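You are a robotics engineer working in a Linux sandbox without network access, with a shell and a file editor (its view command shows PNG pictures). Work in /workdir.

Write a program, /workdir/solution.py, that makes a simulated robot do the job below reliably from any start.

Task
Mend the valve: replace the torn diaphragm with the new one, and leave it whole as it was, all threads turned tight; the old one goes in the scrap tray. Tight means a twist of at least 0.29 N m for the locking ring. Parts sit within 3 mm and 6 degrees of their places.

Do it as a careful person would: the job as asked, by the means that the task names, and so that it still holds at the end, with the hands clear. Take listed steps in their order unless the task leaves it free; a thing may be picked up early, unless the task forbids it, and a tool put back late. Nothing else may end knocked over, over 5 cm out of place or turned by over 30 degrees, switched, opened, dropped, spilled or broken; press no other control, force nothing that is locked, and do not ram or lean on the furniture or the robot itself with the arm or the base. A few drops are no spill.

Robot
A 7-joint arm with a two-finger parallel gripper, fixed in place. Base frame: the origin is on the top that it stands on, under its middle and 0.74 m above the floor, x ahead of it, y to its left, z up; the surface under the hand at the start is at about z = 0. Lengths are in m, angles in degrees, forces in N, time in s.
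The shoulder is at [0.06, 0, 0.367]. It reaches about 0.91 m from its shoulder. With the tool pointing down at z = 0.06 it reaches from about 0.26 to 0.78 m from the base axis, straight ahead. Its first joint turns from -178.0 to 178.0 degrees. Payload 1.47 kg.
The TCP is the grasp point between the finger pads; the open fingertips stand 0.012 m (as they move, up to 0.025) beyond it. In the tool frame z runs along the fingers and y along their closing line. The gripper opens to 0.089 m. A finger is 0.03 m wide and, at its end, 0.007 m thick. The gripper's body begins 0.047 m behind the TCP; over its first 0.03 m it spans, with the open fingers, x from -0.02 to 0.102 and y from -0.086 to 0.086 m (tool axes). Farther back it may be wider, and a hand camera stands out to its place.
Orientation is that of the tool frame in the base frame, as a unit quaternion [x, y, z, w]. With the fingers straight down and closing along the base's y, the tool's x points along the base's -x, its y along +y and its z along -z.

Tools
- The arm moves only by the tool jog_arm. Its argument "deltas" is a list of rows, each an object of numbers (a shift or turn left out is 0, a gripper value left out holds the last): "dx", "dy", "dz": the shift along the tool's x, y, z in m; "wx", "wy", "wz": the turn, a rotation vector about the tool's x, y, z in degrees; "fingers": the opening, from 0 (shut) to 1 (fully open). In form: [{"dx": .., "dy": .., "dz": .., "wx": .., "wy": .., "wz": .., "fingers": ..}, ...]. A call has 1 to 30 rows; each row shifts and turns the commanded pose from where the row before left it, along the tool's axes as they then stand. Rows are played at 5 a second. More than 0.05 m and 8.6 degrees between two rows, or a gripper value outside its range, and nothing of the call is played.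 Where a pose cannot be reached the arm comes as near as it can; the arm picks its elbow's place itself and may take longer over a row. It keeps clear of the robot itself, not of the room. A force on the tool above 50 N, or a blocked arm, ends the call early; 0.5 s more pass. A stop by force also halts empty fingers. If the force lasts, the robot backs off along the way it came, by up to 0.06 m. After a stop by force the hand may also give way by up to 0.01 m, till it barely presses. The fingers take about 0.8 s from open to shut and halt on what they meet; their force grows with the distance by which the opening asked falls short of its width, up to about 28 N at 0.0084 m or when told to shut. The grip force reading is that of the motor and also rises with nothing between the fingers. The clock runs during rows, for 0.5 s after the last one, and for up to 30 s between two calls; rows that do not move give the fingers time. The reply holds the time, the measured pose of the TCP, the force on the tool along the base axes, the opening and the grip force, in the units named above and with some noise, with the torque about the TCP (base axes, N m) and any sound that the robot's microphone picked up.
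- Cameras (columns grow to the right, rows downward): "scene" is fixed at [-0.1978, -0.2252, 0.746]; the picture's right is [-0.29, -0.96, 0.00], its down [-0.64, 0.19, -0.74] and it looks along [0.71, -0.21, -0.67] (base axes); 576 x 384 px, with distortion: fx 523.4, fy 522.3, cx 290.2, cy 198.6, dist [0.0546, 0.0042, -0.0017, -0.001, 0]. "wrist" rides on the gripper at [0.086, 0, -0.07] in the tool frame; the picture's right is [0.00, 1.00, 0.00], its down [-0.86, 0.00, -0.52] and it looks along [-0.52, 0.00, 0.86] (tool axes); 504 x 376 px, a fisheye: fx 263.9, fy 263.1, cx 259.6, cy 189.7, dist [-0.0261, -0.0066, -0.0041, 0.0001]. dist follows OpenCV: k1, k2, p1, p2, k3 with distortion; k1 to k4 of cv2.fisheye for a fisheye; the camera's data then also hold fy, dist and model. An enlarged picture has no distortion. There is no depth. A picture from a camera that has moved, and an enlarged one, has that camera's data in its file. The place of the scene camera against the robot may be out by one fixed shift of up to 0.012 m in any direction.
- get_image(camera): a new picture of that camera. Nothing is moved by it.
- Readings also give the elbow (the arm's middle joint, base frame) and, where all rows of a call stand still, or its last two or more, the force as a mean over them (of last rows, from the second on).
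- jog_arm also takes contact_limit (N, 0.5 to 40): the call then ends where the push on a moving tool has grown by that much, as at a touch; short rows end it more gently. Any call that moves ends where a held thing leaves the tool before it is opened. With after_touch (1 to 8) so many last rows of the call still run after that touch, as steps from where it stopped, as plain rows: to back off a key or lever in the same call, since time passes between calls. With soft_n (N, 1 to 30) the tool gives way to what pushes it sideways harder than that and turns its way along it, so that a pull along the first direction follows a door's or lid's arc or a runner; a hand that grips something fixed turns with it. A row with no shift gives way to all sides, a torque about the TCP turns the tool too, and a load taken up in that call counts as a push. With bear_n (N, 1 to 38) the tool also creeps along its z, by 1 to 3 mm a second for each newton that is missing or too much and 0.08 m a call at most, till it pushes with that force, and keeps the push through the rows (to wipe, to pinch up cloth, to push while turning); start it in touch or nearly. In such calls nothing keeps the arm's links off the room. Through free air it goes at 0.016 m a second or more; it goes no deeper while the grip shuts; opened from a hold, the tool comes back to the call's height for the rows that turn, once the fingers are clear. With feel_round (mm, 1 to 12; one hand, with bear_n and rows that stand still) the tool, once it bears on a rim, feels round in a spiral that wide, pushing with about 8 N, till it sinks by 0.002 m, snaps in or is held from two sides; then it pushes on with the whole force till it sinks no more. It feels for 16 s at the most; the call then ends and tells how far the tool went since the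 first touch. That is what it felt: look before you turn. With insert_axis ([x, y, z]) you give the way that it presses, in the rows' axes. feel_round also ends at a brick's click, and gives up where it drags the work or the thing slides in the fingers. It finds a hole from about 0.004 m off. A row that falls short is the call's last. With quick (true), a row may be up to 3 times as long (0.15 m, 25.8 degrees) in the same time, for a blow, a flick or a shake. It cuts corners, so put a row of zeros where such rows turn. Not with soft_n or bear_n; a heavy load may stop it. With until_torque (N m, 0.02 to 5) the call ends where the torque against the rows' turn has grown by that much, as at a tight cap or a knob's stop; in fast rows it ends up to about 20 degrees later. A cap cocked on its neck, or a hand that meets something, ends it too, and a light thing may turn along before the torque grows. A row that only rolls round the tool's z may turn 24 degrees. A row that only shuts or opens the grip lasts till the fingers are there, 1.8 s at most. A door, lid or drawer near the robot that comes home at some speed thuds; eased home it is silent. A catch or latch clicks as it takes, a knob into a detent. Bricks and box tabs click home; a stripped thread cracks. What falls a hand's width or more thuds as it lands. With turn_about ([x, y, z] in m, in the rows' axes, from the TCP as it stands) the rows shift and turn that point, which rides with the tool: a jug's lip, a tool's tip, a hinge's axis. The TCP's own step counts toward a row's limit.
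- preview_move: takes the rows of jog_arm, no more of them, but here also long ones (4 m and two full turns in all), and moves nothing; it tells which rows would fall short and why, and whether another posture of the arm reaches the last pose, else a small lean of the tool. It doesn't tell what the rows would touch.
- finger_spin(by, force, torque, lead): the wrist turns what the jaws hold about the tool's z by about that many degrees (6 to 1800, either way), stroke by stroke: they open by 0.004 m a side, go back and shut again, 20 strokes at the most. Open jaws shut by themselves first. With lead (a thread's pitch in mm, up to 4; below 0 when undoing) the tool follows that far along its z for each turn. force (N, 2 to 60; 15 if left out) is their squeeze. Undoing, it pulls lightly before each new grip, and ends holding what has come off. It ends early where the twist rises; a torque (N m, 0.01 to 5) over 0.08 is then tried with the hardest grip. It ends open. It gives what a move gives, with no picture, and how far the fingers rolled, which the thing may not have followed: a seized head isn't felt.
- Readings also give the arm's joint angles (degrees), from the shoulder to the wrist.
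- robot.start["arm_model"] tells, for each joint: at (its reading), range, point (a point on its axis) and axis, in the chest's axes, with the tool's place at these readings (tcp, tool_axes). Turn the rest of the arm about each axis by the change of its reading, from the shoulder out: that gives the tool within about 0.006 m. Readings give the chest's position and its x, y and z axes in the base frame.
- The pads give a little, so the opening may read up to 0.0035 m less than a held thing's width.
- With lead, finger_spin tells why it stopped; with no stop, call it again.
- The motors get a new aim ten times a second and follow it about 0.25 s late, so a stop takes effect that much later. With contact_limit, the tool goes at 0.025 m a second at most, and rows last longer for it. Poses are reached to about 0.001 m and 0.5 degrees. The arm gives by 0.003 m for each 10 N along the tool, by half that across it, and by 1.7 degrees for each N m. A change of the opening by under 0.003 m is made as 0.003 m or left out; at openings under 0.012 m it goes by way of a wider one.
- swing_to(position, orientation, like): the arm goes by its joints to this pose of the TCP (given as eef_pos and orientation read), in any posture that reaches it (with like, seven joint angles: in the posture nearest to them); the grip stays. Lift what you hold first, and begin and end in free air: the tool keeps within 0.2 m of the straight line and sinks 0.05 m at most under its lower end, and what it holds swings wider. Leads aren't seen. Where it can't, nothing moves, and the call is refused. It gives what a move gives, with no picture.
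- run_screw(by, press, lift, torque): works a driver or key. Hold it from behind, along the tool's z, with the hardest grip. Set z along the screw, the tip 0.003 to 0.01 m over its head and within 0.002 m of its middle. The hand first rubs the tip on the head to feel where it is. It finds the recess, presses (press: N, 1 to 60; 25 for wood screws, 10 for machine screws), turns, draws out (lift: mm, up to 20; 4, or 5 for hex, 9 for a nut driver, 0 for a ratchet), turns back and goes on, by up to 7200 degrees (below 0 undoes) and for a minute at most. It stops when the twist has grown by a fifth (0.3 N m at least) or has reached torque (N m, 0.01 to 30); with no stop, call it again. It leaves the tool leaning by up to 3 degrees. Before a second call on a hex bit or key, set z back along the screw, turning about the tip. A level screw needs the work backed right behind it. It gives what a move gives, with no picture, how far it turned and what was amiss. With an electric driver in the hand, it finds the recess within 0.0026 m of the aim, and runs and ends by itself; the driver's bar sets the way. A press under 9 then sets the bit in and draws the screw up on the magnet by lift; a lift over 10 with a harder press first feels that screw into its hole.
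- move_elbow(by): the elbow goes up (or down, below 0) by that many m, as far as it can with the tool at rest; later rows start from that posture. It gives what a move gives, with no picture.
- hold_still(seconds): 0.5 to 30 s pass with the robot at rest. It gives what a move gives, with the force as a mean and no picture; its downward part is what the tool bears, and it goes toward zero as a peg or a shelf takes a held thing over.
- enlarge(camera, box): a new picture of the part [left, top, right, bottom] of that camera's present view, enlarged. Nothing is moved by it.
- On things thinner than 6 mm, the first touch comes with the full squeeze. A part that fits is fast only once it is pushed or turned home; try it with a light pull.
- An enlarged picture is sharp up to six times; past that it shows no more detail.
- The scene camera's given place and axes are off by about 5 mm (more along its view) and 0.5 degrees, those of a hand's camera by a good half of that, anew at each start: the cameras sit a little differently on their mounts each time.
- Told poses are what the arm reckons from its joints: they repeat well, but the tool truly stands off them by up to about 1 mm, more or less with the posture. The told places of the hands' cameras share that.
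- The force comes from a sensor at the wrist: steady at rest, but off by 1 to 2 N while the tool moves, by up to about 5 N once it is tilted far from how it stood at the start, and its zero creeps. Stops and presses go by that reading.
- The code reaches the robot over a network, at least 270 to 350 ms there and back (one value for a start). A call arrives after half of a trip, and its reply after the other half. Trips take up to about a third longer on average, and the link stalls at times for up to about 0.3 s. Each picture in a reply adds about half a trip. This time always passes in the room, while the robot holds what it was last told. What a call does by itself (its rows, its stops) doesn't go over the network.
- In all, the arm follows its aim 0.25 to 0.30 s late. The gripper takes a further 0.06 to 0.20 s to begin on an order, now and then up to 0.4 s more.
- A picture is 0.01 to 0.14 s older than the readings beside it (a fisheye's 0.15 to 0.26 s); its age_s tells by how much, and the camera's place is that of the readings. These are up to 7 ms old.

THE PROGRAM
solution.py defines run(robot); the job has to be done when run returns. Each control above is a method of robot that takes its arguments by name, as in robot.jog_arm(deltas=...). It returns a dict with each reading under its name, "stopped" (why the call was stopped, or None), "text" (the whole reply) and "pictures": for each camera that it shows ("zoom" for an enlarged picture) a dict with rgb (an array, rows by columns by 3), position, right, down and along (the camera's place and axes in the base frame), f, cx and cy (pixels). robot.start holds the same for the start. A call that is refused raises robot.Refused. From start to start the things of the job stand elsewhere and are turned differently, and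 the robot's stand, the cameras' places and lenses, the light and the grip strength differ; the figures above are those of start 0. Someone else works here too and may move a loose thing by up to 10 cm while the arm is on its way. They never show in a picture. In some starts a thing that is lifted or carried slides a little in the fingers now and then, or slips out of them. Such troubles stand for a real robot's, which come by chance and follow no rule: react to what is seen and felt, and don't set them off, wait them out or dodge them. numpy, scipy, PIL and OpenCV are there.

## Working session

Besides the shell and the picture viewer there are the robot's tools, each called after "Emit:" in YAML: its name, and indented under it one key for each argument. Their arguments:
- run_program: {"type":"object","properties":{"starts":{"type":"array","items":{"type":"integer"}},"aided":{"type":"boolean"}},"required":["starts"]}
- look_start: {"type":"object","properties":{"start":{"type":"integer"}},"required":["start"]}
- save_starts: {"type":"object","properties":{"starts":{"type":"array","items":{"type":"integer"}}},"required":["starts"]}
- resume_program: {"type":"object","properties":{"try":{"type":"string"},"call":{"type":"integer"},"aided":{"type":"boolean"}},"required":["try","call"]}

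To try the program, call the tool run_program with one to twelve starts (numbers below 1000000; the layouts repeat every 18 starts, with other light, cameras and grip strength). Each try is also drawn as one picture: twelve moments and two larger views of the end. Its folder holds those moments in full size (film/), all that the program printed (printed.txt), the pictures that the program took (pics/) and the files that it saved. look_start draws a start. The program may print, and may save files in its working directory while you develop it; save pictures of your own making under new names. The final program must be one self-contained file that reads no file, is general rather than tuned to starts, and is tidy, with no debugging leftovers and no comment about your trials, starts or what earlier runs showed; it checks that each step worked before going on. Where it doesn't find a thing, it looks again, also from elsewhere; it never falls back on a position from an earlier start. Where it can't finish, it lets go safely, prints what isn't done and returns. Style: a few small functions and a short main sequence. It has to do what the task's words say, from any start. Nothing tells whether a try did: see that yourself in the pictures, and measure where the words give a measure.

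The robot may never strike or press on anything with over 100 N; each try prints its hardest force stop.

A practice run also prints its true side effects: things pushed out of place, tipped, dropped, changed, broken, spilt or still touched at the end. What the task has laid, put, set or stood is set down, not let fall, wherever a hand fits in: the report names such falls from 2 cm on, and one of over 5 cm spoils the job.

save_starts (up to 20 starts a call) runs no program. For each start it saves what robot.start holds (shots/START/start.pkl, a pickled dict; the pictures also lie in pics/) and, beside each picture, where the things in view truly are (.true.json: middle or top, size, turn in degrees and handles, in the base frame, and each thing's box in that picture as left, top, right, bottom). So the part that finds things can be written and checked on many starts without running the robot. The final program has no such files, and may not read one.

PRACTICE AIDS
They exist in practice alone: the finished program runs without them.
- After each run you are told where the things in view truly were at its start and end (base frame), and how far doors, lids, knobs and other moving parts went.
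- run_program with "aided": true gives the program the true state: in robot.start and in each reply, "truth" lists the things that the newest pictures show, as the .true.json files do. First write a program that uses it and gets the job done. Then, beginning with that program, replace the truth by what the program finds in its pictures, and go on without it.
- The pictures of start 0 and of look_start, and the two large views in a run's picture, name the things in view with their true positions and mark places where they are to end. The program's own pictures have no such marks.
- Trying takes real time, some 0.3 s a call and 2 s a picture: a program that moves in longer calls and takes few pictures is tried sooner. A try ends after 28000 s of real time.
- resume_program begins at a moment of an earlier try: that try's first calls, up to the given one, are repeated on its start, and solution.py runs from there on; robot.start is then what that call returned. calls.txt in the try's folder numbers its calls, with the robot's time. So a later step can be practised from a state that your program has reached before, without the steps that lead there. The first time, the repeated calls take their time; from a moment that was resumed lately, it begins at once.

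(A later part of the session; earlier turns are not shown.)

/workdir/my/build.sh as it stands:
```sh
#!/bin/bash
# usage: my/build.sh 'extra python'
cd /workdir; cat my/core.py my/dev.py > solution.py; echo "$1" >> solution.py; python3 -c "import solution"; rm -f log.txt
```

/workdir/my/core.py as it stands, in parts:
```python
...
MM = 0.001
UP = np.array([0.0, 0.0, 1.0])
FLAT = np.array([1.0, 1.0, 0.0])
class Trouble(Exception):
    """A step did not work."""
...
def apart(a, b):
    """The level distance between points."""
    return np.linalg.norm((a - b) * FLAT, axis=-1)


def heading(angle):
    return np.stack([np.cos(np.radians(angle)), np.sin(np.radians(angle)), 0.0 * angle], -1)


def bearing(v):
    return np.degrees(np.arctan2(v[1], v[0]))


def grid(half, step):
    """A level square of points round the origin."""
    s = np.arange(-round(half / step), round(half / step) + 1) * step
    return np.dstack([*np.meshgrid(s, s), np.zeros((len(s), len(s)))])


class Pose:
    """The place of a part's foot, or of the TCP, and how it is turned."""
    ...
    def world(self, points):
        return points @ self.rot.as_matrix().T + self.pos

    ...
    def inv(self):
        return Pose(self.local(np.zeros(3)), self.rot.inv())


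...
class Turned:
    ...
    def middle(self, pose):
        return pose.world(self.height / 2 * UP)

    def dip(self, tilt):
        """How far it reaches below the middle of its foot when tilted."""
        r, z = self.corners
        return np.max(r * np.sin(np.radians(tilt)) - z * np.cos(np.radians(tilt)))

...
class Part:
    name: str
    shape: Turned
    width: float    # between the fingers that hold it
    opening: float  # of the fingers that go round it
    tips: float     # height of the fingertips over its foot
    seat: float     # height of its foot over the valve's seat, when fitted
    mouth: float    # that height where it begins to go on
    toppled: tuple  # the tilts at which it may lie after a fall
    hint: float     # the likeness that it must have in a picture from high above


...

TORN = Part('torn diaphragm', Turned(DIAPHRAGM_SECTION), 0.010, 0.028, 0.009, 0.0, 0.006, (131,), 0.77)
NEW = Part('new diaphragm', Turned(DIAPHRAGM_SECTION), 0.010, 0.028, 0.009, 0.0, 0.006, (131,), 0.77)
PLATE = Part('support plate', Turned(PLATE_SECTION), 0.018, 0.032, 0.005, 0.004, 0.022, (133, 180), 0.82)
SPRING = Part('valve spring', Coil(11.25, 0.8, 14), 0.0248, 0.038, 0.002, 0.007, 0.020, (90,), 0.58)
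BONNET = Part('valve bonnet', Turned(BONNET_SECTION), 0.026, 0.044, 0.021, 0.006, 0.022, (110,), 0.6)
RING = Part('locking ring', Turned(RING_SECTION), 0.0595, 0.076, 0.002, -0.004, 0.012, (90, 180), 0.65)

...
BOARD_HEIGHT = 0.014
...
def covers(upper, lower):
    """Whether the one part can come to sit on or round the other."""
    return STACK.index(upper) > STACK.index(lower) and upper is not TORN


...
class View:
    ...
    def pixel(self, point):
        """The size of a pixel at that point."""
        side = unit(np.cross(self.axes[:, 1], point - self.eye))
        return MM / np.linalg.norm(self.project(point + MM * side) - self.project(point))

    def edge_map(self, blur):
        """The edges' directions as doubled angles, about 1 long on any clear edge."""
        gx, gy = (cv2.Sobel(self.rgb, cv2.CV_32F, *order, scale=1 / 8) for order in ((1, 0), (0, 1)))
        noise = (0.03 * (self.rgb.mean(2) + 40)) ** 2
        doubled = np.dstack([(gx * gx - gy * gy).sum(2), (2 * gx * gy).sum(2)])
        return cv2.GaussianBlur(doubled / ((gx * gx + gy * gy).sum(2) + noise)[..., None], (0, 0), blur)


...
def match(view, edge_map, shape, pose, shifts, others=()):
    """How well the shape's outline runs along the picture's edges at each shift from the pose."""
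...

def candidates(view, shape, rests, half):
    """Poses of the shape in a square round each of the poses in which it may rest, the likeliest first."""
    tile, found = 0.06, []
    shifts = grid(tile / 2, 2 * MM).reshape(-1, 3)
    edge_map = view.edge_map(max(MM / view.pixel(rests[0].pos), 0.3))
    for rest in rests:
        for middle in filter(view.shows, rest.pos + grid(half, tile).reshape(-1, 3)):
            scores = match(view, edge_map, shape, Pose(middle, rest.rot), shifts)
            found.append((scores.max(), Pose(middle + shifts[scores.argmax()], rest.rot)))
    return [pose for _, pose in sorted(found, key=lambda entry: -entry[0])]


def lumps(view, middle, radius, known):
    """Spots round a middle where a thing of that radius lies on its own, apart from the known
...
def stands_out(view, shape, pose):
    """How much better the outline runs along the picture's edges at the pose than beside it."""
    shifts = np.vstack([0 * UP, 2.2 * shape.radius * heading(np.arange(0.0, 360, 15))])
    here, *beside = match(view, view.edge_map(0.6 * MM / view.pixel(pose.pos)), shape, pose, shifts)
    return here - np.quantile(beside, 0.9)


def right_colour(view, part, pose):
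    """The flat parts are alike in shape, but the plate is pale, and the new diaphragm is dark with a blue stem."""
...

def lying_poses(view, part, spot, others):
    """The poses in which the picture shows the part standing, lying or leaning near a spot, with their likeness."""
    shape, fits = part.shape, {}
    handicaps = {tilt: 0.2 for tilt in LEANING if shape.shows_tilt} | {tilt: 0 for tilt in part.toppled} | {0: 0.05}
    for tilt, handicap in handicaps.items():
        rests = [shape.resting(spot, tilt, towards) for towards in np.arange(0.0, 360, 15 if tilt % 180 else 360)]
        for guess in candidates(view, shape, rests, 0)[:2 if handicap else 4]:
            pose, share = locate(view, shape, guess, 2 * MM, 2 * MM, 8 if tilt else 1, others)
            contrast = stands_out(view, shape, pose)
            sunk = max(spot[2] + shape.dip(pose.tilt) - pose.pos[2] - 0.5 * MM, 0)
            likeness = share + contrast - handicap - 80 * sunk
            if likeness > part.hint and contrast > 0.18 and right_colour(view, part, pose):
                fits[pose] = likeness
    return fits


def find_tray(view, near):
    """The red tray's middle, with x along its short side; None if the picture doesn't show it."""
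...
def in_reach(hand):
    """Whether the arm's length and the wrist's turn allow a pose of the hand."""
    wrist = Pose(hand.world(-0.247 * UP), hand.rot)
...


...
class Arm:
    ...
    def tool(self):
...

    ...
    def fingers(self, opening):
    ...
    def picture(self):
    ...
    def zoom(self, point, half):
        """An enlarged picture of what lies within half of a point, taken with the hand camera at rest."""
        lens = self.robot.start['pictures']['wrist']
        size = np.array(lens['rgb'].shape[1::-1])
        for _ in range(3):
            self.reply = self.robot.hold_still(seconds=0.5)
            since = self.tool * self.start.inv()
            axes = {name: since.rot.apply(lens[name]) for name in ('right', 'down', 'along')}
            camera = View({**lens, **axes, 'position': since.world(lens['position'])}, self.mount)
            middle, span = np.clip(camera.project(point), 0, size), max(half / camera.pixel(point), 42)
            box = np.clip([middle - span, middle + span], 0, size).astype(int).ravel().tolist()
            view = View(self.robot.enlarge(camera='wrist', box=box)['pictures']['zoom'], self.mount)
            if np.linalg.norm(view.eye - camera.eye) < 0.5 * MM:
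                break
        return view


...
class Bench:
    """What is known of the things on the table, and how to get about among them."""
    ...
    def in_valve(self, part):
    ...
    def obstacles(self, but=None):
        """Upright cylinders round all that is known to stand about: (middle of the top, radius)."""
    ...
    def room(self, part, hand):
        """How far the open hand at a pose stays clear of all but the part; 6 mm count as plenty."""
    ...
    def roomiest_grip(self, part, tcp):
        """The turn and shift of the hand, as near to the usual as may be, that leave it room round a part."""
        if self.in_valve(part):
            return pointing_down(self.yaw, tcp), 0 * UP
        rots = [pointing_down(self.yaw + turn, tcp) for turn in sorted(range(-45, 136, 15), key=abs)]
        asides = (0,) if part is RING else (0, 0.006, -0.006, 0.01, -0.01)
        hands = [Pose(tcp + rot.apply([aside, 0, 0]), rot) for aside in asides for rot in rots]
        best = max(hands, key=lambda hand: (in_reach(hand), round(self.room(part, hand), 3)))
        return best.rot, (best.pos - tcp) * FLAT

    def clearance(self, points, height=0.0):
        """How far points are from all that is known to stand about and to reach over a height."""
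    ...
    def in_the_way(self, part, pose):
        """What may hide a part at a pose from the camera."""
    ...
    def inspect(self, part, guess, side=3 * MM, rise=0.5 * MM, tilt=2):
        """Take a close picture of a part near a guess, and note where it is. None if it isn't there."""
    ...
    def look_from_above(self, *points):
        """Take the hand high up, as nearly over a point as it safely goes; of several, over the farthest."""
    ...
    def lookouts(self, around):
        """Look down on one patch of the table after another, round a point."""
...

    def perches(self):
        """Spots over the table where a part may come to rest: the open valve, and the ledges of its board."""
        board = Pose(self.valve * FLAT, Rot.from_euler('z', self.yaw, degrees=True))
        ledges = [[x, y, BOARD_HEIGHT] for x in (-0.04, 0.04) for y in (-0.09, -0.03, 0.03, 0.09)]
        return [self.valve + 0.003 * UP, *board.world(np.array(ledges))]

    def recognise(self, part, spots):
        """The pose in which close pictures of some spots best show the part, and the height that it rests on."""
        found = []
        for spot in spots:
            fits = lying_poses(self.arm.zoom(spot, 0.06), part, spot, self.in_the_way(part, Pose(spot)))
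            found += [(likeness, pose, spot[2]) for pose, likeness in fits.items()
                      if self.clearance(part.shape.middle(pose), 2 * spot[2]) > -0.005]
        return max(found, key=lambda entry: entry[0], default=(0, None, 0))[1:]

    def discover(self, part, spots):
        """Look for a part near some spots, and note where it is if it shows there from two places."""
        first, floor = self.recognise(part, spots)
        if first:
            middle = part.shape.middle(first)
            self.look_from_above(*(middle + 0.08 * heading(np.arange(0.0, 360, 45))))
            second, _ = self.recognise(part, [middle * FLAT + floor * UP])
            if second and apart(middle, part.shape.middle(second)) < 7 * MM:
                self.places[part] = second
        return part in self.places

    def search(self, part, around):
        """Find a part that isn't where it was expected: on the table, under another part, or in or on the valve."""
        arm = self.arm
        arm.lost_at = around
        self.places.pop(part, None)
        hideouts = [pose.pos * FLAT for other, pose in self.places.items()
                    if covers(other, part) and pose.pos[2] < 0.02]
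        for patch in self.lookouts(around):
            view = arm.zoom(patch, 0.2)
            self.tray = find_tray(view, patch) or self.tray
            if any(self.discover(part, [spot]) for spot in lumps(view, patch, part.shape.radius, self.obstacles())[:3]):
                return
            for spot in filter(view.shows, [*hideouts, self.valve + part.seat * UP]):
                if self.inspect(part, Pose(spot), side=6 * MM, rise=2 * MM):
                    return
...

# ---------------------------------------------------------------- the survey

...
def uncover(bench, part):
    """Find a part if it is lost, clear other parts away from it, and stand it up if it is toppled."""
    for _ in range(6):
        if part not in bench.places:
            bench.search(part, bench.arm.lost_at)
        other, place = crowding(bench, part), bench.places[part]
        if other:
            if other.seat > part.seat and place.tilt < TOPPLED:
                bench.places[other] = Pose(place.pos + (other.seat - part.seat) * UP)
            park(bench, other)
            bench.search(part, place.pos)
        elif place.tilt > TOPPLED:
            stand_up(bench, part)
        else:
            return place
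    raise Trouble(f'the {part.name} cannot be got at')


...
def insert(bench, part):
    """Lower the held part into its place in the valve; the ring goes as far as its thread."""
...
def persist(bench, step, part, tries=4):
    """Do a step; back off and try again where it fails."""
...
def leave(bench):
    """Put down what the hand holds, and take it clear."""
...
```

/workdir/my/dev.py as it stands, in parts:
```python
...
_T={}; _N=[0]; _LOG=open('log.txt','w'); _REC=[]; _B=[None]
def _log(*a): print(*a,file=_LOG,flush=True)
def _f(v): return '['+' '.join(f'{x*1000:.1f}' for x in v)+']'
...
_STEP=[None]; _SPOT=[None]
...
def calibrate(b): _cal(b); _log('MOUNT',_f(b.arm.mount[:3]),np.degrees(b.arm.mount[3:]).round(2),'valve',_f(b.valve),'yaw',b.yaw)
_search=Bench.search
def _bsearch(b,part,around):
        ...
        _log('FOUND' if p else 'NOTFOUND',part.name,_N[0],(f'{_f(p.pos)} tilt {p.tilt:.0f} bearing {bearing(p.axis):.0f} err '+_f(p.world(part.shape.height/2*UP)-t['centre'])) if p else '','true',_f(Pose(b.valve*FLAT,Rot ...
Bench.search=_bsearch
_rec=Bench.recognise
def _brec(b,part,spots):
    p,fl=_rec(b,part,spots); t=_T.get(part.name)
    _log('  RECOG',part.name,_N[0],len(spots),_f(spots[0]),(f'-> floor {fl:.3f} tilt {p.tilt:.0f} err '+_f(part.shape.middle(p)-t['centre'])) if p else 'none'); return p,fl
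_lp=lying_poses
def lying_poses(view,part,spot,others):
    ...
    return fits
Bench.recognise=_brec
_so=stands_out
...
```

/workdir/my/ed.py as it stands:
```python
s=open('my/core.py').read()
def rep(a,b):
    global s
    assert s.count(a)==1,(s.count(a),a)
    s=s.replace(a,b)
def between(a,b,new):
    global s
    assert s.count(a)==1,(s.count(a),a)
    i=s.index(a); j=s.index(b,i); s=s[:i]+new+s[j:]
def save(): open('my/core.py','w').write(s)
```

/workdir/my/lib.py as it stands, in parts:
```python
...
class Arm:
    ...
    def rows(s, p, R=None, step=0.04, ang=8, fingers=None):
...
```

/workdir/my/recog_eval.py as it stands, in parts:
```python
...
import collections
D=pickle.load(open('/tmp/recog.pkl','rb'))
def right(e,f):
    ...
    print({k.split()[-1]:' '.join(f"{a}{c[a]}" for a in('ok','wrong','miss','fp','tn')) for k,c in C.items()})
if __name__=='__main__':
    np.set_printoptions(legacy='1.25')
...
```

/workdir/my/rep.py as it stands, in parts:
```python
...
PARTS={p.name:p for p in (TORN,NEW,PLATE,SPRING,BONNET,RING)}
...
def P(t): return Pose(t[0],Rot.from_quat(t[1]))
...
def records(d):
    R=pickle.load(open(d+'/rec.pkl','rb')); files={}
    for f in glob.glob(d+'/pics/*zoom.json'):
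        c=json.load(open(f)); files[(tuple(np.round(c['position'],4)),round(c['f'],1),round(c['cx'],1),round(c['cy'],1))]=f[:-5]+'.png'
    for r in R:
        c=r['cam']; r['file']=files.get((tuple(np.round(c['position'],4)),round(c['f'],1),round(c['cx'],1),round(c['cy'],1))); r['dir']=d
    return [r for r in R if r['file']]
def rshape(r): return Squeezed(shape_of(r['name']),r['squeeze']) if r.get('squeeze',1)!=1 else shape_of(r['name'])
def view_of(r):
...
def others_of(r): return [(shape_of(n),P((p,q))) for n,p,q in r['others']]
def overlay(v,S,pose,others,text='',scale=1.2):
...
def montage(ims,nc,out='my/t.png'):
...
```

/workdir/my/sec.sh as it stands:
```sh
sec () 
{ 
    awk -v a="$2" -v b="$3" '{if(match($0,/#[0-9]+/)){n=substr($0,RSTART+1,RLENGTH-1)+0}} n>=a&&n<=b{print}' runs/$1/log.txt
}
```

```bash
cd /workdir; cat > my/recog_collect.py <<'EOF'
import sys; sys.path.insert(0,'my')
from rep import *
import collections, multiprocessing
def job(d):
    out=[]
    if not os.path.exists(d+'/rec.pkl'): return out
    G=collections.defaultdict(list); R=records(d)
    for r in R:
        if r['who'][0].startswith('lying_pose'): G[r['n']].append(r)
    for n,rs in G.items():
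        v=view_of(rs[0]); part=PARTS[rs[0]['name']]; t=rs[0]['truth']; fits=[]; S=part.shape
        if not t: continue
        floor=rs[0]['spot'][2] if 'spot' in rs[0] else 0
        nxt=next((r['truth'] for r in R if r['n']>n and r['name']==part.name and r['truth'] and apart(np.array(r['truth']['centre']),np.array(t['centre']))>0.01),t)
        em=None
        for r in rs:
            g,p=P(r['guess']),P(r['pose'])
            if em is None: em=v.edge_map(0.6*MM/v.pixel(p.pos))
            ang=bearing(p.axis)+np.arange(0.0,360,5)
            m=match(v,em,S,p,np.vstack([0*UP]+[k*S.radius*heading(ang) for k in (1.0,1.5,2.2)]))
            fits.append(dict(gt=round(g.tilt),tilt=p.tilt,share=r['share'],here=m[0],m=m[1:].reshape(3,-1),con=stands_out(v,S,p),col=right_colour(v,part,p),low=p.pos[2]-S.dip(p.tilt)-floor,err=S.middle(p)-t['centre'],err2=S.middle(p)-nxt['centre'],pose=r['pose']))
        out.append(dict(d=d,n=n,name=part.name,tt=t['tilt'],tc=t['centre'],fits=fits,file=rs[0]['file'],floor=floor))
    return out
if __name__=='__main__':
    cv2.setNumThreads(1)
    out=sum(multiprocessing.Pool(2).map(job,sorted(glob.glob('runs/029_*')+glob.glob('runs/03*_*')),1),[])
    pickle.dump(out,open('/tmp/recog.pkl','wb')); print(len(out))
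EOF
time python3 my/recog_collect.py; cat > /tmp/v5.py <<'EOF'
import sys; sys.path.insert(0,'my')
from recog_eval import *
V={'now':lambda f:f['con'],'max2.2':lambda f:f['here']-f['m'][2].max(),'max1.5':lambda f:f['here']-f['m'][1].max(),'max1':lambda f:f['here']-f['m'][0].max(),
 'line':lambda f:f['here']-max(np.quantile(f['m'][2],0.9),f['m'][2][[17,18,19,53,54,55]].max()),'2max':lambda f:f['here']-2*f['m'][2].max()}
for name in ('support plate','new diaphragm','torn diaphragm','valve spring','valve bonnet','locking ring'):
  print(name)
  for vn,con in V.items():
    p=PARTS[name]; T=[]; F=[]
    sc=lambda f: f['share']+con(f)-(0.05 if f['gt']==0 else 0 if f['gt'] in p.toppled else 0.2)-80*max(-f['low']-0.0005,0)
    for e in D:
        if e['name']!=name or e['tc'][2]>0.04 or e['floor']>0.05: continue
        f=max([f for f in e['fits'] if f['col'] and f['con']>0.18],key=sc,default=None)
        if not f: continue
        if np.hypot(*f['err'][:2])<0.012: T.append(sc(f))
        elif np.hypot(*f['err'][:2])>0.04 and np.hypot(*f['err2'][:2])>0.04 and (f['share']+f['con']<1.22): F.append(sc(f))
    T=np.sort(T); F=-np.sort(-np.array(F)); ths=np.arange(0,1.3,0.01); c=[(T<t).sum()+(F>t).sum() for t in ths]
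    print(f'  {vn:7s} nT{len(T)} nF{len(F)} errs {min(c)} at {ths[np.argmin(c)]:.2f} T',T[:8].round(2),'med',np.median(T).round(2),'F',F[:8].round(2))
EOF
python3 /tmp/v5.py
```

```text
1273
support plate
  now     nT285 nF72 errs 8 at 0.88 T [0.83 0.83 0.91 0.91 0.91 0.92 0.93 0.94] med 1.34 F [1.17 1.12 1.01 0.99 0.91 0.91 0.88 0.85]
  max2.2  nT285 nF72 errs 2 at 0.74 T [0.81 0.82 0.82 0.89 0.89 0.89 0.9  0.9 ] med 1.32 F [1.15 1.11 0.74 0.74 0.73 0.71 0.71 0.57]
  max1.5  nT285 nF72 errs 2 at 0.74 T [0.82 0.83 0.87 0.87 0.89 0.89 0.91 0.92] med 1.3 F [1.14 1.07 0.74 0.73 0.65 0.61 0.59 0.59]
  max1    nT285 nF72 errs 3 at 0.74 T [0.78 0.79 0.88 0.88 0.9  0.91 0.92 0.93] med 1.34 F [1.21 1.06 0.89 0.73 0.71 0.68 0.67 0.67]
  line    nT285 nF72 errs 2 at 0.81 T [0.82 0.83 0.9  0.91 0.91 0.91 0.91 0.92] med 1.34 F [1.17 1.11 0.81 0.74 0.74 0.73 0.71 0.64]
  2max    nT285 nF72 errs 4 at 0.59 T [0.57 0.66 0.72 0.73 0.74 0.78 0.79 0.8 ] med 1.28 F [1.13 1.1  0.7  0.58 0.56 0.42 0.41 0.39]
new diaphragm
  now     nT136 nF89 errs 7 at 0.80 T [0.54 0.63 0.76 0.78 0.81 0.83 0.83 0.84] med 1.35 F [1.   0.87 0.83 0.79 0.79 0.75 0.73 0.72]
  max2.2  nT137 nF89 errs 5 at 0.66 T [0.51 0.51 0.6  0.66 0.69 0.73 0.73 0.75] med 1.32 F [0.79 0.76 0.65 0.62 0.6  0.57 0.53 0.5 ]
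  max1.5  nT136 nF89 errs 3 at 0.56 T [0.52 0.57 0.68 0.69 0.72 0.73 0.76 0.8 ] med 1.31 F [0.84 0.82 0.56 0.52 0.51 0.51 0.45 0.44]
  max1    nT136 nF89 errs 3 at 0.51 T [0.52 0.62 0.71 0.71 0.74 0.74 0.8  0.8 ] med 1.34 F [0.87 0.66 0.52 0.5  0.49 0.48 0.45 0.45]
  line    nT136 nF89 errs 4 at 0.66 T [0.51 0.61 0.75 0.78 0.8  0.83 0.83 0.83] med 1.35 F [0.82 0.8  0.65 0.62 0.62 0.57 0.55 0.55]
  2max    nT139 nF89 errs 5 at 0.38 T [0.33 0.39 0.39 0.41 0.55 0.61 0.62 0.63] med 1.28 F [0.69 0.68 0.5  0.41 0.38 0.38 0.35 0.34]
torn diaphragm
  now     nT6 nF44 errs 0 at 0.91 T [1.07 1.1  1.13 1.15 1.33 1.42] med 1.14 F [0.91 0.88 0.86 0.85 0.81 0.78 0.77 0.72]
  max2.2  nT6 nF44 errs 0 at 0.86 T [1.05 1.09 1.12 1.12 1.32 1.41] med 1.12 F [0.86 0.83 0.81 0.8  0.79 0.76 0.74 0.66]
  max1.5  nT6 nF44 errs 0 at 0.91 T [1.06 1.12 1.14 1.15 1.28 1.37] med 1.14 F [0.91 0.86 0.86 0.84 0.81 0.81 0.71 0.69]
  max1    nT6 nF44 errs 0 at 0.96 T [1.09 1.14 1.15 1.15 1.28 1.32] med 1.15 F [0.95 0.91 0.88 0.86 0.85 0.75 0.75 0.74]
  line    nT6 nF44 errs 0 at 0.89 T [1.05 1.1  1.13 1.14 1.33 1.41] med 1.14 F [0.88 0.87 0.86 0.81 0.8  0.78 0.77 0.73]
  2max    nT6 nF44 errs 0 at 0.80 T [1.01 1.06 1.07 1.09 1.29 1.4 ] med 1.08 F [0.8  0.78 0.74 0.73 0.7  0.68 0.67 0.62]
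valve spring
  now     nT178 nF45 errs 12 at 0.65 T [0.57 0.63 0.64 0.66 0.67 0.69 0.69 0.7 ] med 0.94 F [1.13 1.03 0.77 0.77 0.77 0.7  0.69 0.68]
  max2.2  nT178 nF45 errs 6 at 0.64 T [0.53 0.55 0.56 0.58 0.64 0.66 0.66 0.67] med 0.92 F [1.12 1.01 0.64 0.62 0.61 0.61 0.6  0.58]
  max1.5  nT179 nF45 errs 5 at 0.56 T [0.53 0.53 0.58 0.59 0.6  0.61 0.61 0.62] med 0.93 F [1.16 1.07 0.62 0.56 0.55 0.55 0.53 0.52]
  max1    nT179 nF45 errs 7 at 0.50 T [0.45 0.48 0.48 0.51 0.52 0.53 0.53 0.53] med 0.86 F [1.16 1.06 0.56 0.52 0.49 0.47 0.47 0.47]
  line    nT178 nF45 errs 6 at 0.65 T [0.57 0.63 0.65 0.65 0.66 0.66 0.67 0.68] med 0.93 F [1.13 1.03 0.66 0.65 0.65 0.64 0.64 0.63]
  2max    nT178 nF45 errs 7 at 0.55 T [0.32 0.36 0.4  0.44 0.52 0.55 0.56 0.59] med 0.86 F [1.08 0.95 0.54 0.53 0.53 0.51 0.51 0.48]
valve bonnet
  now     nT58 nF13 errs 5 at 0.59 T [0.37 0.69 0.69 0.71 0.92 1.04 1.05 1.08] med 1.24 F [0.99 0.81 0.8  0.76 0.58 0.57 0.44 0.42]
  max2.2  nT58 nF13 errs 5 at 0.58 T [0.23 0.64 0.66 0.7  0.89 1.   1.02 1.06] med 1.21 F [0.94 0.76 0.74 0.74 0.57 0.54 0.44 0.19]
  max1.5  nT58 nF13 errs 5 at 0.50 T [0.15 0.64 0.67 0.68 0.87 1.01 1.02 1.05] med 1.21 F [0.92 0.78 0.76 0.75 0.49 0.48 0.42 0.2 ]
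  max1    nT58 nF13 errs 5 at 0.46 T [0.16 0.6  0.67 0.69 0.82 0.97 0.98 1.01] med 1.24 F [1.02 0.84 0.83 0.82 0.46 0.39 0.37 0.2 ]
  line    nT58 nF13 errs 5 at 0.58 T [0.23 0.66 0.69 0.71 0.91 1.02 1.05 1.08] med 1.22 F [0.98 0.81 0.8  0.76 0.57 0.54 0.44 0.19]
  2max    nT58 nF13 errs 5 at 0.52 T [0.03 0.56 0.61 0.67 0.82 0.94 0.96 1.05] med 1.19 F [ 0.86  0.7   0.68  0.66  0.51  0.48  0.43 -0.09]
locking ring
  now     nT49 nF100 errs 26 at 0.95 T [0.46 0.56 0.6  0.66 0.66 0.74 0.74 0.75] med 1.09 F [1.16 1.15 1.14 1.11 1.07 1.06 1.05 1.04]
  max2.2  nT49 nF100 errs 16 at 0.72 T [0.39 0.51 0.56 0.59 0.62 0.65 0.66 0.73] med 1.06 F [1.12 1.   0.96 0.91 0.84 0.81 0.79 0.78]
  max1.5  nT49 nF100 errs 15 at 0.74 T [0.37 0.56 0.58 0.59 0.59 0.59 0.63 0.63] med 1.07 F [1.12 0.99 0.86 0.86 0.8  0.77 0.75 0.73]
  max1    nT49 nF100 errs 14 at 0.76 T [0.43 0.5  0.51 0.54 0.56 0.58 0.59 0.63] med 1.03 F [1.13 0.96 0.9  0.8  0.79 0.76 0.75 0.68]
  line    nT49 nF100 errs 16 at 0.96 T [0.46 0.56 0.6  0.65 0.66 0.71 0.73 0.74] med 1.09 F [1.13 1.03 0.96 0.95 0.94 0.92 0.91 0.85]
  2max    nT49 nF100 errs 14 at 0.48 T [0.3  0.44 0.49 0.5  0.52 0.53 0.55 0.6 ] med 1.0 F [1.1  0.94 0.87 0.84 0.64 0.63 0.62 0.6 ]
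real	2m18.816s
user	4m12.047s
sys	0m15.196s
```

```bash
cd /workdir; cat > /tmp/e.py <<'EOF'
exec(open('my/ed.py').read())
rep("    hint: float     # the likeness that it must have in a picture from high above\n","    likeness: float  # from which a picture from high above leaves no doubt that it shows the part\n")
rep("(131,), 0.77)\nNEW","(131,), 1.0)\nNEW")
rep("(131,), 0.77)","(131,), 0.9)")
rep("(133, 180), 0.82)","(133, 180), 0.85)")
rep("(90,), 0.58)","(90,), 0.66)")
rep("(110,), 0.6)","(110,), 0.82)")
rep("(90, 180), 0.65)","(90, 180), 0.88)")
rep("at the pose than beside it.","at the pose than anywhere beside it.")
rep("2.2 * shape.radius * heading(np.arange(0.0, 360, 15))","1.5 * shape.radius * heading(np.arange(0.0, 360, 5))")
rep("here - np.quantile(beside, 0.9)","here - max(beside)")
rep("""            contrast = stands_out(view, shape, pose)
""","")
rep("""            likeness = share + contrast - handicap - 80 * sunk
            if likeness > part.hint and contrast > 0.18 and right_colour(view, part, pose):
""","""            likeness = share + stands_out(view, shape, pose) - handicap - 80 * sunk
            if likeness > 0.75 * part.likeness and right_colour(view, part, pose):
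""")
between("    def perches(self):","# ---------------------------------------------------------------- the survey",
'''    def perches(self):
        """Spots over the table where a part may come to rest: the ledges of the valve's board, and the valve."""
        board = Pose(self.valve * FLAT, Rot.from_euler('z', self.yaw, degrees=True))
        ledges = [[x, y, BOARD_HEIGHT] for x in (-0.04, 0.04) for y in (-0.03, 0.03, -0.09, 0.09)]
        return [*board.world(np.array(ledges)), self.valve + 0.003 * UP]


# ---------------------------------------------------------------- lost parts

def recognise(bench, part, spot):
    """The pose in which a close picture best shows the part near a spot, or None, and its likeness."""
    fits = lying_poses(bench.arm.zoom(spot, 0.06), part, spot, bench.in_the_way(part, Pose(spot)))
    free = [pose for pose in fits if bench.clearance(part.shape.middle(pose), 2 * spot[2]) > -0.005]
    best = max(free, key=fits.get, default=None)
    return best, fits.get(best)


def sighting(bench, part, spot):
    """{pose: likeness} if the part shows near a spot from two places, else {}."""
    first, likeness = recognise(bench, part, spot)
    if first:
        middle = part.shape.middle(first)
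        bench.look_from_above(*(middle + 0.08 * heading(np.arange(0.0, 360, 45))))
        second, again = recognise(bench, part, middle * FLAT + spot * UP)
        if second and apart(middle, part.shape.middle(second)) < 7 * MM:
            return {second: (likeness + again) / 2}
    return {}


def sightings(bench, part, around):
    """Look for a part on the table round a point, under other parts, in the valve, and at last on it."""
    hideouts = [pose.pos * FLAT for other, pose in bench.places.items() if covers(other, part) and pose.pos[2] < 0.02]
    for patch in bench.lookouts(around):
        view = bench.arm.zoom(patch, 0.2)
        bench.tray = find_tray(view, patch) or bench.tray
        for spot in lumps(view, patch, part.shape.radius, bench.obstacles())[:3]:
            yield sighting(bench, part, spot)
        for spot in filter(view.shows, [*hideouts, bench.valve + part.seat * UP]):
            if bench.inspect(part, Pose(spot), side=6 * MM, rise=2 * MM):
                yield {bench.places[part]: np.inf}
    for spot in bench.perches():
        bench.look_from_above(spot + 0.05 * heading(bench.yaw))
        yield sighting(bench, part, spot)


def search(bench, part, around):
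    """Find a part that isn't where it was expected; take the first sure sighting, or else the best."""
    bench.arm.lost_at, found = around, {}
    bench.places.pop(part, None)
    for more in sightings(bench, part, around):
        found |= more
        if max(found.values(), default=0) > part.likeness:
            break
    if not found:
        raise Trouble(f'the {part.name} cannot be found')
    bench.places[part] = max(found, key=found.get)


''')
s=s.replace("bench.search(","search(bench, ")
save()
EOF
python3 /tmp/e.py; python3 - <<'EOF'
s=open('/workdir/my/dev.py').read()
s=s.replace("_search=Bench.search","_search=search").replace("Bench.search=_bsearch","search=_bsearch").replace("_rec=Bench.recognise","_rec=recognise").replace("Bench.recognise=_brec","recognise=_brec")
i=s.index('def _brec'); j=s.index('_lp=lying_poses')
s=s[:i]+'''def _brec(b,part,spot):
    p,l=_rec(b,part,spot); t=_T.get(part.name)
    _log('  RECOG',part.name,_N[0],_f(spot),'true' if apart(spot,np.array(t['centre']))<0.04 else 'false',(f'-> {l:.2f} tilt {p.tilt:.0f} err '+_f(part.shape.middle(p)-t['centre'])) if p else 'none'); return p,l
'''+s[j:]
open('/workdir/my/dev.py','w').write(s)
EOF
my/build.sh ""; . my/sec.sh; sec 036_start177 520 730 | grep -E "RECOG" | grep -v " 9 \[" | cut -c1-120 | head -12;  python3 - <<'EOF'
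import sys; sys.path.insert(0,'/workdir/my')
from rep import *
R=records('runs/036_start177'); ims=[]; seen=set()
for r in R:
    if r['n']>520 and r['who'][0]=='lying_poses' and r['n'] not in seen and apart(r['spot'],np.array([.307,-.351,0]))<0.05:
        seen.add(r['n']); b=max([q for q in R if q['n']==r['n']],key=lambda q:q['share']); ims.append(overlay(view_of(b),rshape(b),P(b['pose']),others_of(b),f"{b['n']} {b['share']:.2f}",0.9))
print(len(ims)); montage(ims[:4],4,'/tmp/a.png')
EOF
```

```text
  RECOG new diaphragm 521 1 [336.2 -345.1 0.0] none
  RECOG new diaphragm 523 1 [594.2 -245.1 0.0] none
  RECOG new diaphragm 525 1 [480.2 -117.1 0.0] none
  RECOG new diaphragm 557 1 [441.1 -307.8 69.0] -> floor 0.069 tilt 130 err [137.7 46.1 65.3]
  RECOG new diaphragm 574 1 [336.2 -343.1 0.0] none
  RECOG new diaphragm 576 1 [592.2 -243.1 0.0] none
  RECOG new diaphragm 578 1 [520.2 -169.1 0.0] none
  RECOG new diaphragm 610 1 [441.3 -307.9 69.0] -> floor 0.069 tilt 130 err [137.7 46.1 65.2]
  RECOG new diaphragm 627 1 [336.2 -345.1 0.0] none
  RECOG new diaphragm 629 1 [590.2 -243.1 0.0] none
  RECOG new diaphragm 631 1 [476.2 -117.1 0.0] none
  RECOG new diaphragm 661 1 [440.6 -307.1 69.0] none
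4
```

Emit:
run_program:
  starts: [205]
  aided: true

```text
start 205: the program ran to its end; ended at 706 s after 427 calls; force stops 0; side effects: none; picture: runs/037_start205/film.png
truly, at the start (base frame, m): new diaphragm middle [0.52, -0.428, 0.011], turned -96.0 degrees; valve bonnet middle [0.41, -0.198, 0.093], turned -45.0 degrees; locking ring middle [0.41, -0.198, 0.074], turned -45.0 degrees; valve scrap top [0.622, -0.34, 0.004], turned -45.0 degrees; leaflet middle [0.477, 0.023, 0.133], turned -35.0 degrees
truly, at the end (base frame, m): valve bonnet middle [0.41, -0.198, 0.093], turned -42.0 degrees; locking ring middle [0.41, -0.198, 0.074], turned -3.0 degrees; torn diaphragm middle [0.626, -0.337, 0.015], turned -45.0 degrees; valve scrap top [0.622, -0.34, 0.004], turned -45.0 degrees; leaflet middle [0.477, 0.023, 0.133], turned -35.0 degrees; scrap tray middle [0.622, -0.34, 0.012], turned -45.0 degrees
The valve is mended.
```

```bash
cd /workdir; sed -n 236,275p runs/035_start205/calls.txt | awk '{printf "%s:%s:%s ",$1,$2,substr($4,1,4)}'; echo; grep MOUNT runs/037_start205/log.txt; cat runs/035_start205/pics/297_zoom.json | cut -c1-400
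```

```text
236:384.4:jog_ 237:385.4:jog_ 238:386.9:jog_ 239:389.5:jog_ 240:390.6:jog_ 241:393.2:jog_ 242:394.2:jog_ 243:395.6:hold 244:395.9:enla 245:397.1:jog_ 246:398.4:jog_ 247:399.4:jog_ 248:400.5:jog_ 249:401.5:jog_ 250:402.6:jog_ 251:403.6:jog_ 252:404.6:jog_ 253:405.6:jog_ 254:408.1:jog_ 255:409.5:jog_ 256:410.8:jog_ 257:412.2:hold 258:412.6:enla 259:414.0:hold 260:414.4:enla 261:415.9:hold 262:416.3:enla 263:417.7:jog_ 264:420.6:jog_ 265:424.6:jog_ 266:425.9:hold 267:426.2:enla 268:427.4:jog_ 269:428.5:jog_ 270:429.6:jog_ 271:431.6:jog_ 272:432.9:hold 273:433.2:enla 274:434.8:hold 275:435.2:enla 
MOUNT [2.9 -1.4 -3.2] [-0.06 -0.01 -0.04] valve [409.9 -198.2 66.0] yaw 42.0
{"position": [0.3459, -0.2554, 0.1985], "right": [-0.6679, 0.7443, 0.0028], "down": [0.638, 0.5706, 0.517], "along": [0.3832, 0.3471, -0.856], "f": 986.1, "cx": 281.3, "cy": 170.0, "age_s": 0.191}
```

View /tmp/a.png

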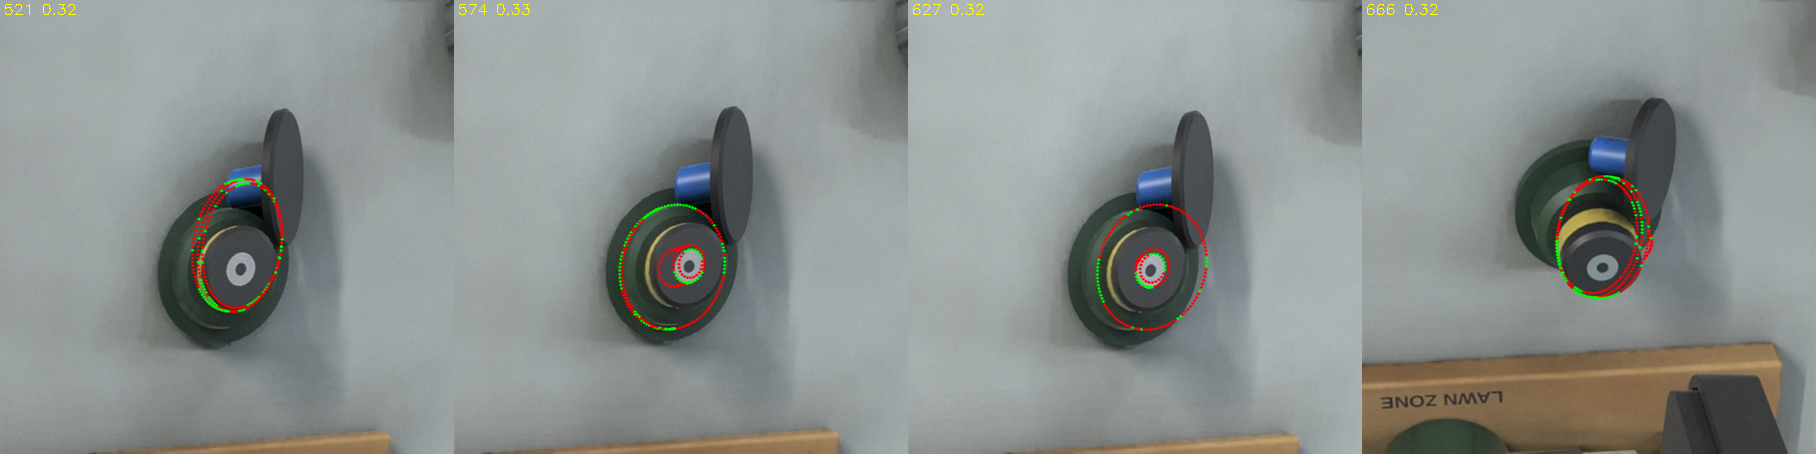

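```bash
cd /workdir; cat > /tmp/e.py <<'EOF'
exec(open('my/ed.py').read())
rep("def candidates(view, shape, rests, half):","def candidates(view, shape, rests, half=0.0, tile=0.06):")
rep("    tile, found = 0.06, []\n    shifts = grid(tile / 2, 2 * MM).reshape(-1, 3)\n","    shifts, found = grid(tile / 2, 2 * MM).reshape(-1, 3), []\n")
rep("candidates(view, shape, rests, 0)","candidates(view, shape, rests, tile=0.084)")
between("    def perches(self):","\n\n# ---------------------------------------------------------------- lost parts",
'''    def nooks(self):
        """Spots where a part doesn't stand out: the ledges of the valve's board, beside other parts, and the valve."""
        board = Pose(self.valve * FLAT, Rot.from_euler('z', self.yaw, degrees=True))
        ledges = [[x, y, BOARD_HEIGHT] for x in (-0.04, 0.04) for y in (0.0, -0.08, 0.08)]
        parts = [pose.pos * FLAT for part, pose in self.places.items() if not self.in_valve(part)]
        return [*board.world(np.array(ledges)), *parts, self.valve + 0.003 * UP]
''')
rep("bench.perches()","bench.nooks()")
rep("under other parts, in the valve, and at last on it.","under other parts, in the valve, and at last in the nooks.")
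save()
EOF
python3 /tmp/e.py; cat > my/resume.py <<'EOF'
def resumed(valve,mount,yaw,places,steps,lost=None):
    def go(robot):
        pics=robot.get_image(camera='wrist')['pictures']; robot.start={**robot.hold_still(seconds=0.5),'pictures':pics}
        b=Bench(robot); a=b.arm; a.mount=np.r_[np.array(mount[:3])*MM,np.radians(mount[3:])]; b.valve=np.array(valve)*MM; b.yaw=yaw
        a.lost_at=a.tool.pos; a.fingers(0.02); b.places={p:Pose(np.array(v)*MM if v else b.valve+p.seat*UP) for p,v in places.items()}
        b.look_from_above(b.valve); b.overview=a.picture(); b.tray=find_tray(b.overview,b.valve)
        try:
            for s in steps: persist(b,*s)
            print('The valve is mended.')
        except Trouble as t: print('Stopped',t)
        leave(b)
    return go
FITS=[(fit, NEW), (fit, PLATE), (fit, SPRING), (fit, BONNET), (fit, RING)]
EOF
my/build.sh "$(cat my/resume.py)
_run=resumed([409.9,-198.2,66],[2.9,-1.4,-3.2,-0.06,-0.01,-0.04],42.0,{NEW:None,SPRING:[335,-303,0],BONNET:[245,-290,0],RING:[365,-437,0],TORN:[625,-337,4]},FITS[1:])"; sed -n 275,300p runs/035_start205/calls.txt | awk '{printf "%s:%s:%s ",$1,$2,substr($4,1,4)}'; for n in 297 299 301 307 313 315 317 329 331; do cut -c1-42 runs/035_start205/pics/${n}_zoom.json; echo " $n"; done; grep -n -c enla runs/035_start205/calls.txt; ls runs/035_start205/pics/*zoom.png | wc -l;  ls runs/035_start205/pics/*zoom.png | grep -n -E "/(297|307|313|329)_"; grep enla runs/035_start205/calls.txt | awk '{printf "%d:%s ",NR,$1}' | cut -c1-330
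```

```text
275:435.2:enla 276:436.7:hold 277:437.0:enla 278:438.2:jog_ 279:439.3:jog_ 280:440.7:jog_ 281:443.8:jog_ 282:444.8:jog_ 283:447.4:jog_ 284:448.9:jog_ 285:450.0:jog_ 286:452.8:jog_ 287:454.2:hold 288:454.6:enla 289:456.3:hold 290:456.6:enla 291:461.8:hold 292:462.1:enla 293:467.6:hold 294:468.0:enla 295:473.8:hold 296:474.2:enla 297:475.9:hold 298:476.2:enla 299:477.7:hold 300:478.0:enla {"position": [0.3459, -0.2554, 0.1985], "r
 297
{"position": [0.3459, -0.2554, 0.1985], "r
 299
{"position": [0.3459, -0.2554, 0.1985], "r
 301
{"position": [0.3893, -0.5407, 0.1198], "r
 307
{"position": [0.3905, -0.5407, 0.0996], "r
 313
{"position": [0.3905, -0.5407, 0.0996], "r
 315
{"position": [0.3905, -0.5407, 0.0996], "r
 317
{"position": [0.3471, -0.2653, 0.4096], "r
 329
{"position": [0.3471, -0.2653, 0.4096], "r
 331
181
181
36:runs/035_start205/pics/297_zoom.png
39:runs/035_start205/pics/307_zoom.png
40:runs/035_start205/pics/313_zoom.png
43:runs/035_start205/pics/329_zoom.png
1:5 2:7 3:10 4:12 5:14 6:17 7:20 8:22 9:24 10:27 11:32 12:37 13:106 14:113 15:115 16:117 17:122 18:133 19:140 20:142 21:146 22:156 23:163 24:173 25:183 26:190 27:200 28:202 29:204 30:216 31:222 32:231 33:233 34:235 35:244 36:258 37:260 38:262 39:267 40:273 41:275 42:277 43:288 44:290 45:292 46:294 47:296 48:298 49:300 50:302 51:
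```

Emit:
resume_program:
  try: "035_start205"
  call: 285
  aided: true

```text
start 205: the program ran to its end; ended at 990 s after 305 calls; force stops 0; side effects: none; picture: runs/038_start205/film.png
truly, at the start (base frame, m): new diaphragm middle [0.52, -0.428, 0.011], turned -96.0 degrees; valve bonnet middle [0.41, -0.198, 0.093], turned -45.0 degrees; locking ring middle [0.41, -0.198, 0.074], turned -45.0 degrees; valve scrap top [0.622, -0.34, 0.004], turned -45.0 degrees; leaflet middle [0.477, 0.023, 0.133], turned -35.0 degrees
truly, at the end (base frame, m): valve bonnet middle [0.411, -0.198, 0.093], turned -45.0 degrees; locking ring middle [0.41, -0.198, 0.074], turned -68.0 degrees; torn diaphragm middle [0.625, -0.337, 0.015], turned -45.0 degrees; valve scrap top [0.623, -0.34, 0.004], turned -45.0 degrees; leaflet middle [0.477, 0.023, 0.133], turned -35.0 degrees; scrap tray middle [0.623, -0.34, 0.012], turned -45.0 degrees
The valve is mended.
```

```bash
cd /workdir; grep -E "RECOG.*->|FOUND|TROUBLE|MOVED" runs/038_start205/log.txt | cut -c1-170; n=$(grep -m1 FOUND runs/038_start205/log.txt | awk '{print $4}'); . my/sec.sh; sec 038_start205 $((n+1)) $((n+24)) | cut -c1-150
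```

```text
  RECOG support plate 104 [380.2 -225.0 14.0] false -> 0.73 tilt 175 err [-1.9 0.3 -0.4]
  RECOG support plate 107 [422.1 -257.7 14.0] true -> 1.21 tilt 0 err [0.3 -1.0 0.3]
FOUND support plate 107 [424.3 -259.0 14.3] tilt 0 bearing -120 err [0.3 -1.0 0.3] true [-29.5 -53.9 21.0] 0
   #108 t666.4 1  p[420.7 -337.6 340.1] w32.0 F[0.2, -0.4, 0.7] M0.0 J[-40, 4, -3, 110, 0, 65, 94]  
   #109 t667.9 3  p[416.0 -265.2 340.6] w32.0 F[0.1, -0.6, 0.6] M-0.01 J[-36, -5, 0, 121, 0, 64, 101]  
   #110 t674.3 14 contact_limit=5 p[416.0 -265.9 199.8] w32.0 F[0.4, -0.1, 0.6] M0.02 J[-35, 6, -1, 132, 0, 41, 101]  
   #111 t680.6 14 contact_limit=5 p[417.1 -266.1 65.9] w32.0 F[0.1, -0.5, 0.7] M0.01 J[-38, 26, 1, 133, -2, 20, 102]  
   #112 t681.9 zoom seconds=0.5 p[416.9 -266.0 66.0] w32.0 F[0.4, -0.5, 1.0] M0.01 J[-38, 26, 1, 133, -2, 20, 102]  
  SEE #113 support plate reach_round<reach_round share 0.80 at [423.6 -258.6 14.1] tilt 0.1 dguess [-0.7 0.4 -0.2] err [-0.4 -0.6 0.1] ttilt 0
   #114 t683.6 1  p[415.8 -266.1 66.0] w32.0 F[0.0, -0.3, 1.1] M0.01 J[-38, 26, 1, 133, -2, 20, 102]  
   #115 t684.6 1  p[415.9 -266.0 66.0] w32.0 F[0.2, -0.5, 1.0] M0.01 J[-38, 26, 1, 133, -2, 20, 102]  
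   #116 t685.8 1  p[415.8 -264.7 65.9] w32.0 F[-0.4, -0.1, 0.7] M0.01 J[-38, 26, 1, 133, -2, 19, 102]  
   #117 t686.8 1  p[416.5 -264.7 65.1] w32.0 F[-0.2, -0.4, 1.1] M0.0 J[-38, 26, 1, 133, -2, 19, 102]  
   #118 t687.9 1  p[416.0 -264.9 65.5] w32.0 F[0.2, 0.0, 1.1] M0.01 J[-38, 26, 1, 133, -2, 19, 102]  
   #119 t688.9 1  p[416.2 -266.3 65.4] w32.0 F[0.1, 0.0, 1.0] M0.01 J[-38, 26, 1, 133, -2, 20, 102]  
   #120 t689.9 1  p[416.2 -264.9 66.5] w32.0 F[0.3, -0.6, 0.7] M0.01 J[-38, 26, 1, 133, -1, 20, 102]  
   #121 t692.1 6 contact_limit=3 p[415.8 -265.0 44.2] w32.0 F[-0.1, -0.5, 0.5] M0.0 J[-37, 29, 0, 132, -1, 17, 102]  
   #122 t693.5 zoom seconds=0.5 p[415.9 -265.0 44.4] w32.0 F[-0.4, -0.3, 0.6] M0.0 J[-37, 29, 0, 132, -1, 17, 102]  
  SEE #123 support plate reach_round<reach_round share 0.86 at [423.7 -258.6 14.1] tilt 0.1 dguess [0.1 0.0 0.0] err [-0.3 -0.6 0.1] ttilt 0
   #124 t695.1 1  p[415.9 -265.0 44.4] w32.0 F[0.0, -0.4, 0.5] M0.0 J[-37, 29, 0, 132, -1, 17, 102]  
   #125 t696.2 1  p[416.1 -266.1 44.2] w32.0 F[-0.1, -0.4, 0.8] M0.0 J[-37, 29, 0, 132, -1, 17, 102]  
   #126 t697.2 1  p[416.1 -265.0 45.2] w32.0 F[0.3, 0.1, 0.8] M0.0 J[-37, 29, 0, 133, -1, 17, 102]  
   #127 t698.7 1  p[416.1 -265.1 45.3] w17.6 F[0.4, 0.0, 1.0] M0.0 J[-37, 29, 0, 132, -1, 17, 102]  
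   #128 t700.6 5 contact_limit=8 p[400.9 -278.9 48.6] w17.6 F[0.0, -0.1, 0.3] M0.0 J[-41, 28, 2, 133, -3, 17, 101]  
   #129 t703.2 9  p[400.6 -278.5 129.3] w17.6 F[0.0, -0.6, 0.1] M0.0 J[-41, 15, 2, 135, -1, 29, 99]  
   #130 t704.3 1  p[400.6 -278.5 134.1] w17.6 F[0.1, -0.1, 0.7] M0.0 J[-41, 14, 2, 135, -1, 29, 99]  
   #131 t705.8 3  p[401.3 -205.7 134.0] w17.6 F[0.5, -0.7, 0.6] M0.01 J[-35, 8, 4, 144, -1, 27, 108]  
```

```bash
cd /workdir; cat > /tmp/e.py <<'EOF'
exec(open('my/ed.py').read())
rep("        best = max(hands, key=lambda hand: (in_reach(hand), round(self.room(part, hand), 3)))\n",
"        best = max(hands, key=lambda hand: (in_reach(hand), round(self.room(part, hand) - apart(hand.pos, tcp) / 4, 3)))\n")
rep("np.linalg.norm(view.eye - camera.eye) < 0.5 * MM","np.linalg.norm(view.eye - camera.eye) < 0.8 * MM")
save()
EOF
python3 /tmp/e.py; cat > my/anywhere.py <<'EOF'
P_SLIP=0.3; _PLAN={}
def _inject(k):
    b=_B[0]; h=b.arm.held if b else None; rows=k['deltas']
    if not h or set(k)-{'deltas','contact_limit'}: return k
    if _RNG[0] is None: _RNG[0]=np.random.default_rng(int(abs(b.valve[0])*1e7)+int(abs(b.arm.mount[0])*1e8))
    rg=_RNG[0]; key=(h.name,_STEP[0])
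    if key not in _PLAN: _PLAN[key]=rg.uniform(0.015,0.36) if rg.random()<P_SLIP else 1e9
    for i,r in enumerate(rows):
        L=np.linalg.norm([r.get(a,0) for a in('dx','dy','dz')])
        if L>_PLAN[key]:
            f=_PLAN[key]/L; _PLAN[key]=1e9; up=b.arm.tool.rot.inv().apply(UP*0.025)
            out=[dict(q) for q in rows[:i]]+[{a:v*f for a,v in r.items()},{'fingers':min(1,(h.width+0.008)/0.089)},{},dict(dx=up[0],dy=up[1],dz=up[2]),{},{},{'fingers':0}]
            _log('INJECT',h.name,_STEP[0],'down' if r['dz']>0.7*L else 'up' if r['dz']<-0.7*L else 'carry',f'{i}/{len(rows)}','call',_N[0]); return dict(deltas=out)
        _PLAN[key]-=L
    return k
EOF
my/build.sh "$(cat my/anywhere.py)"
```

```text
(no output)
```

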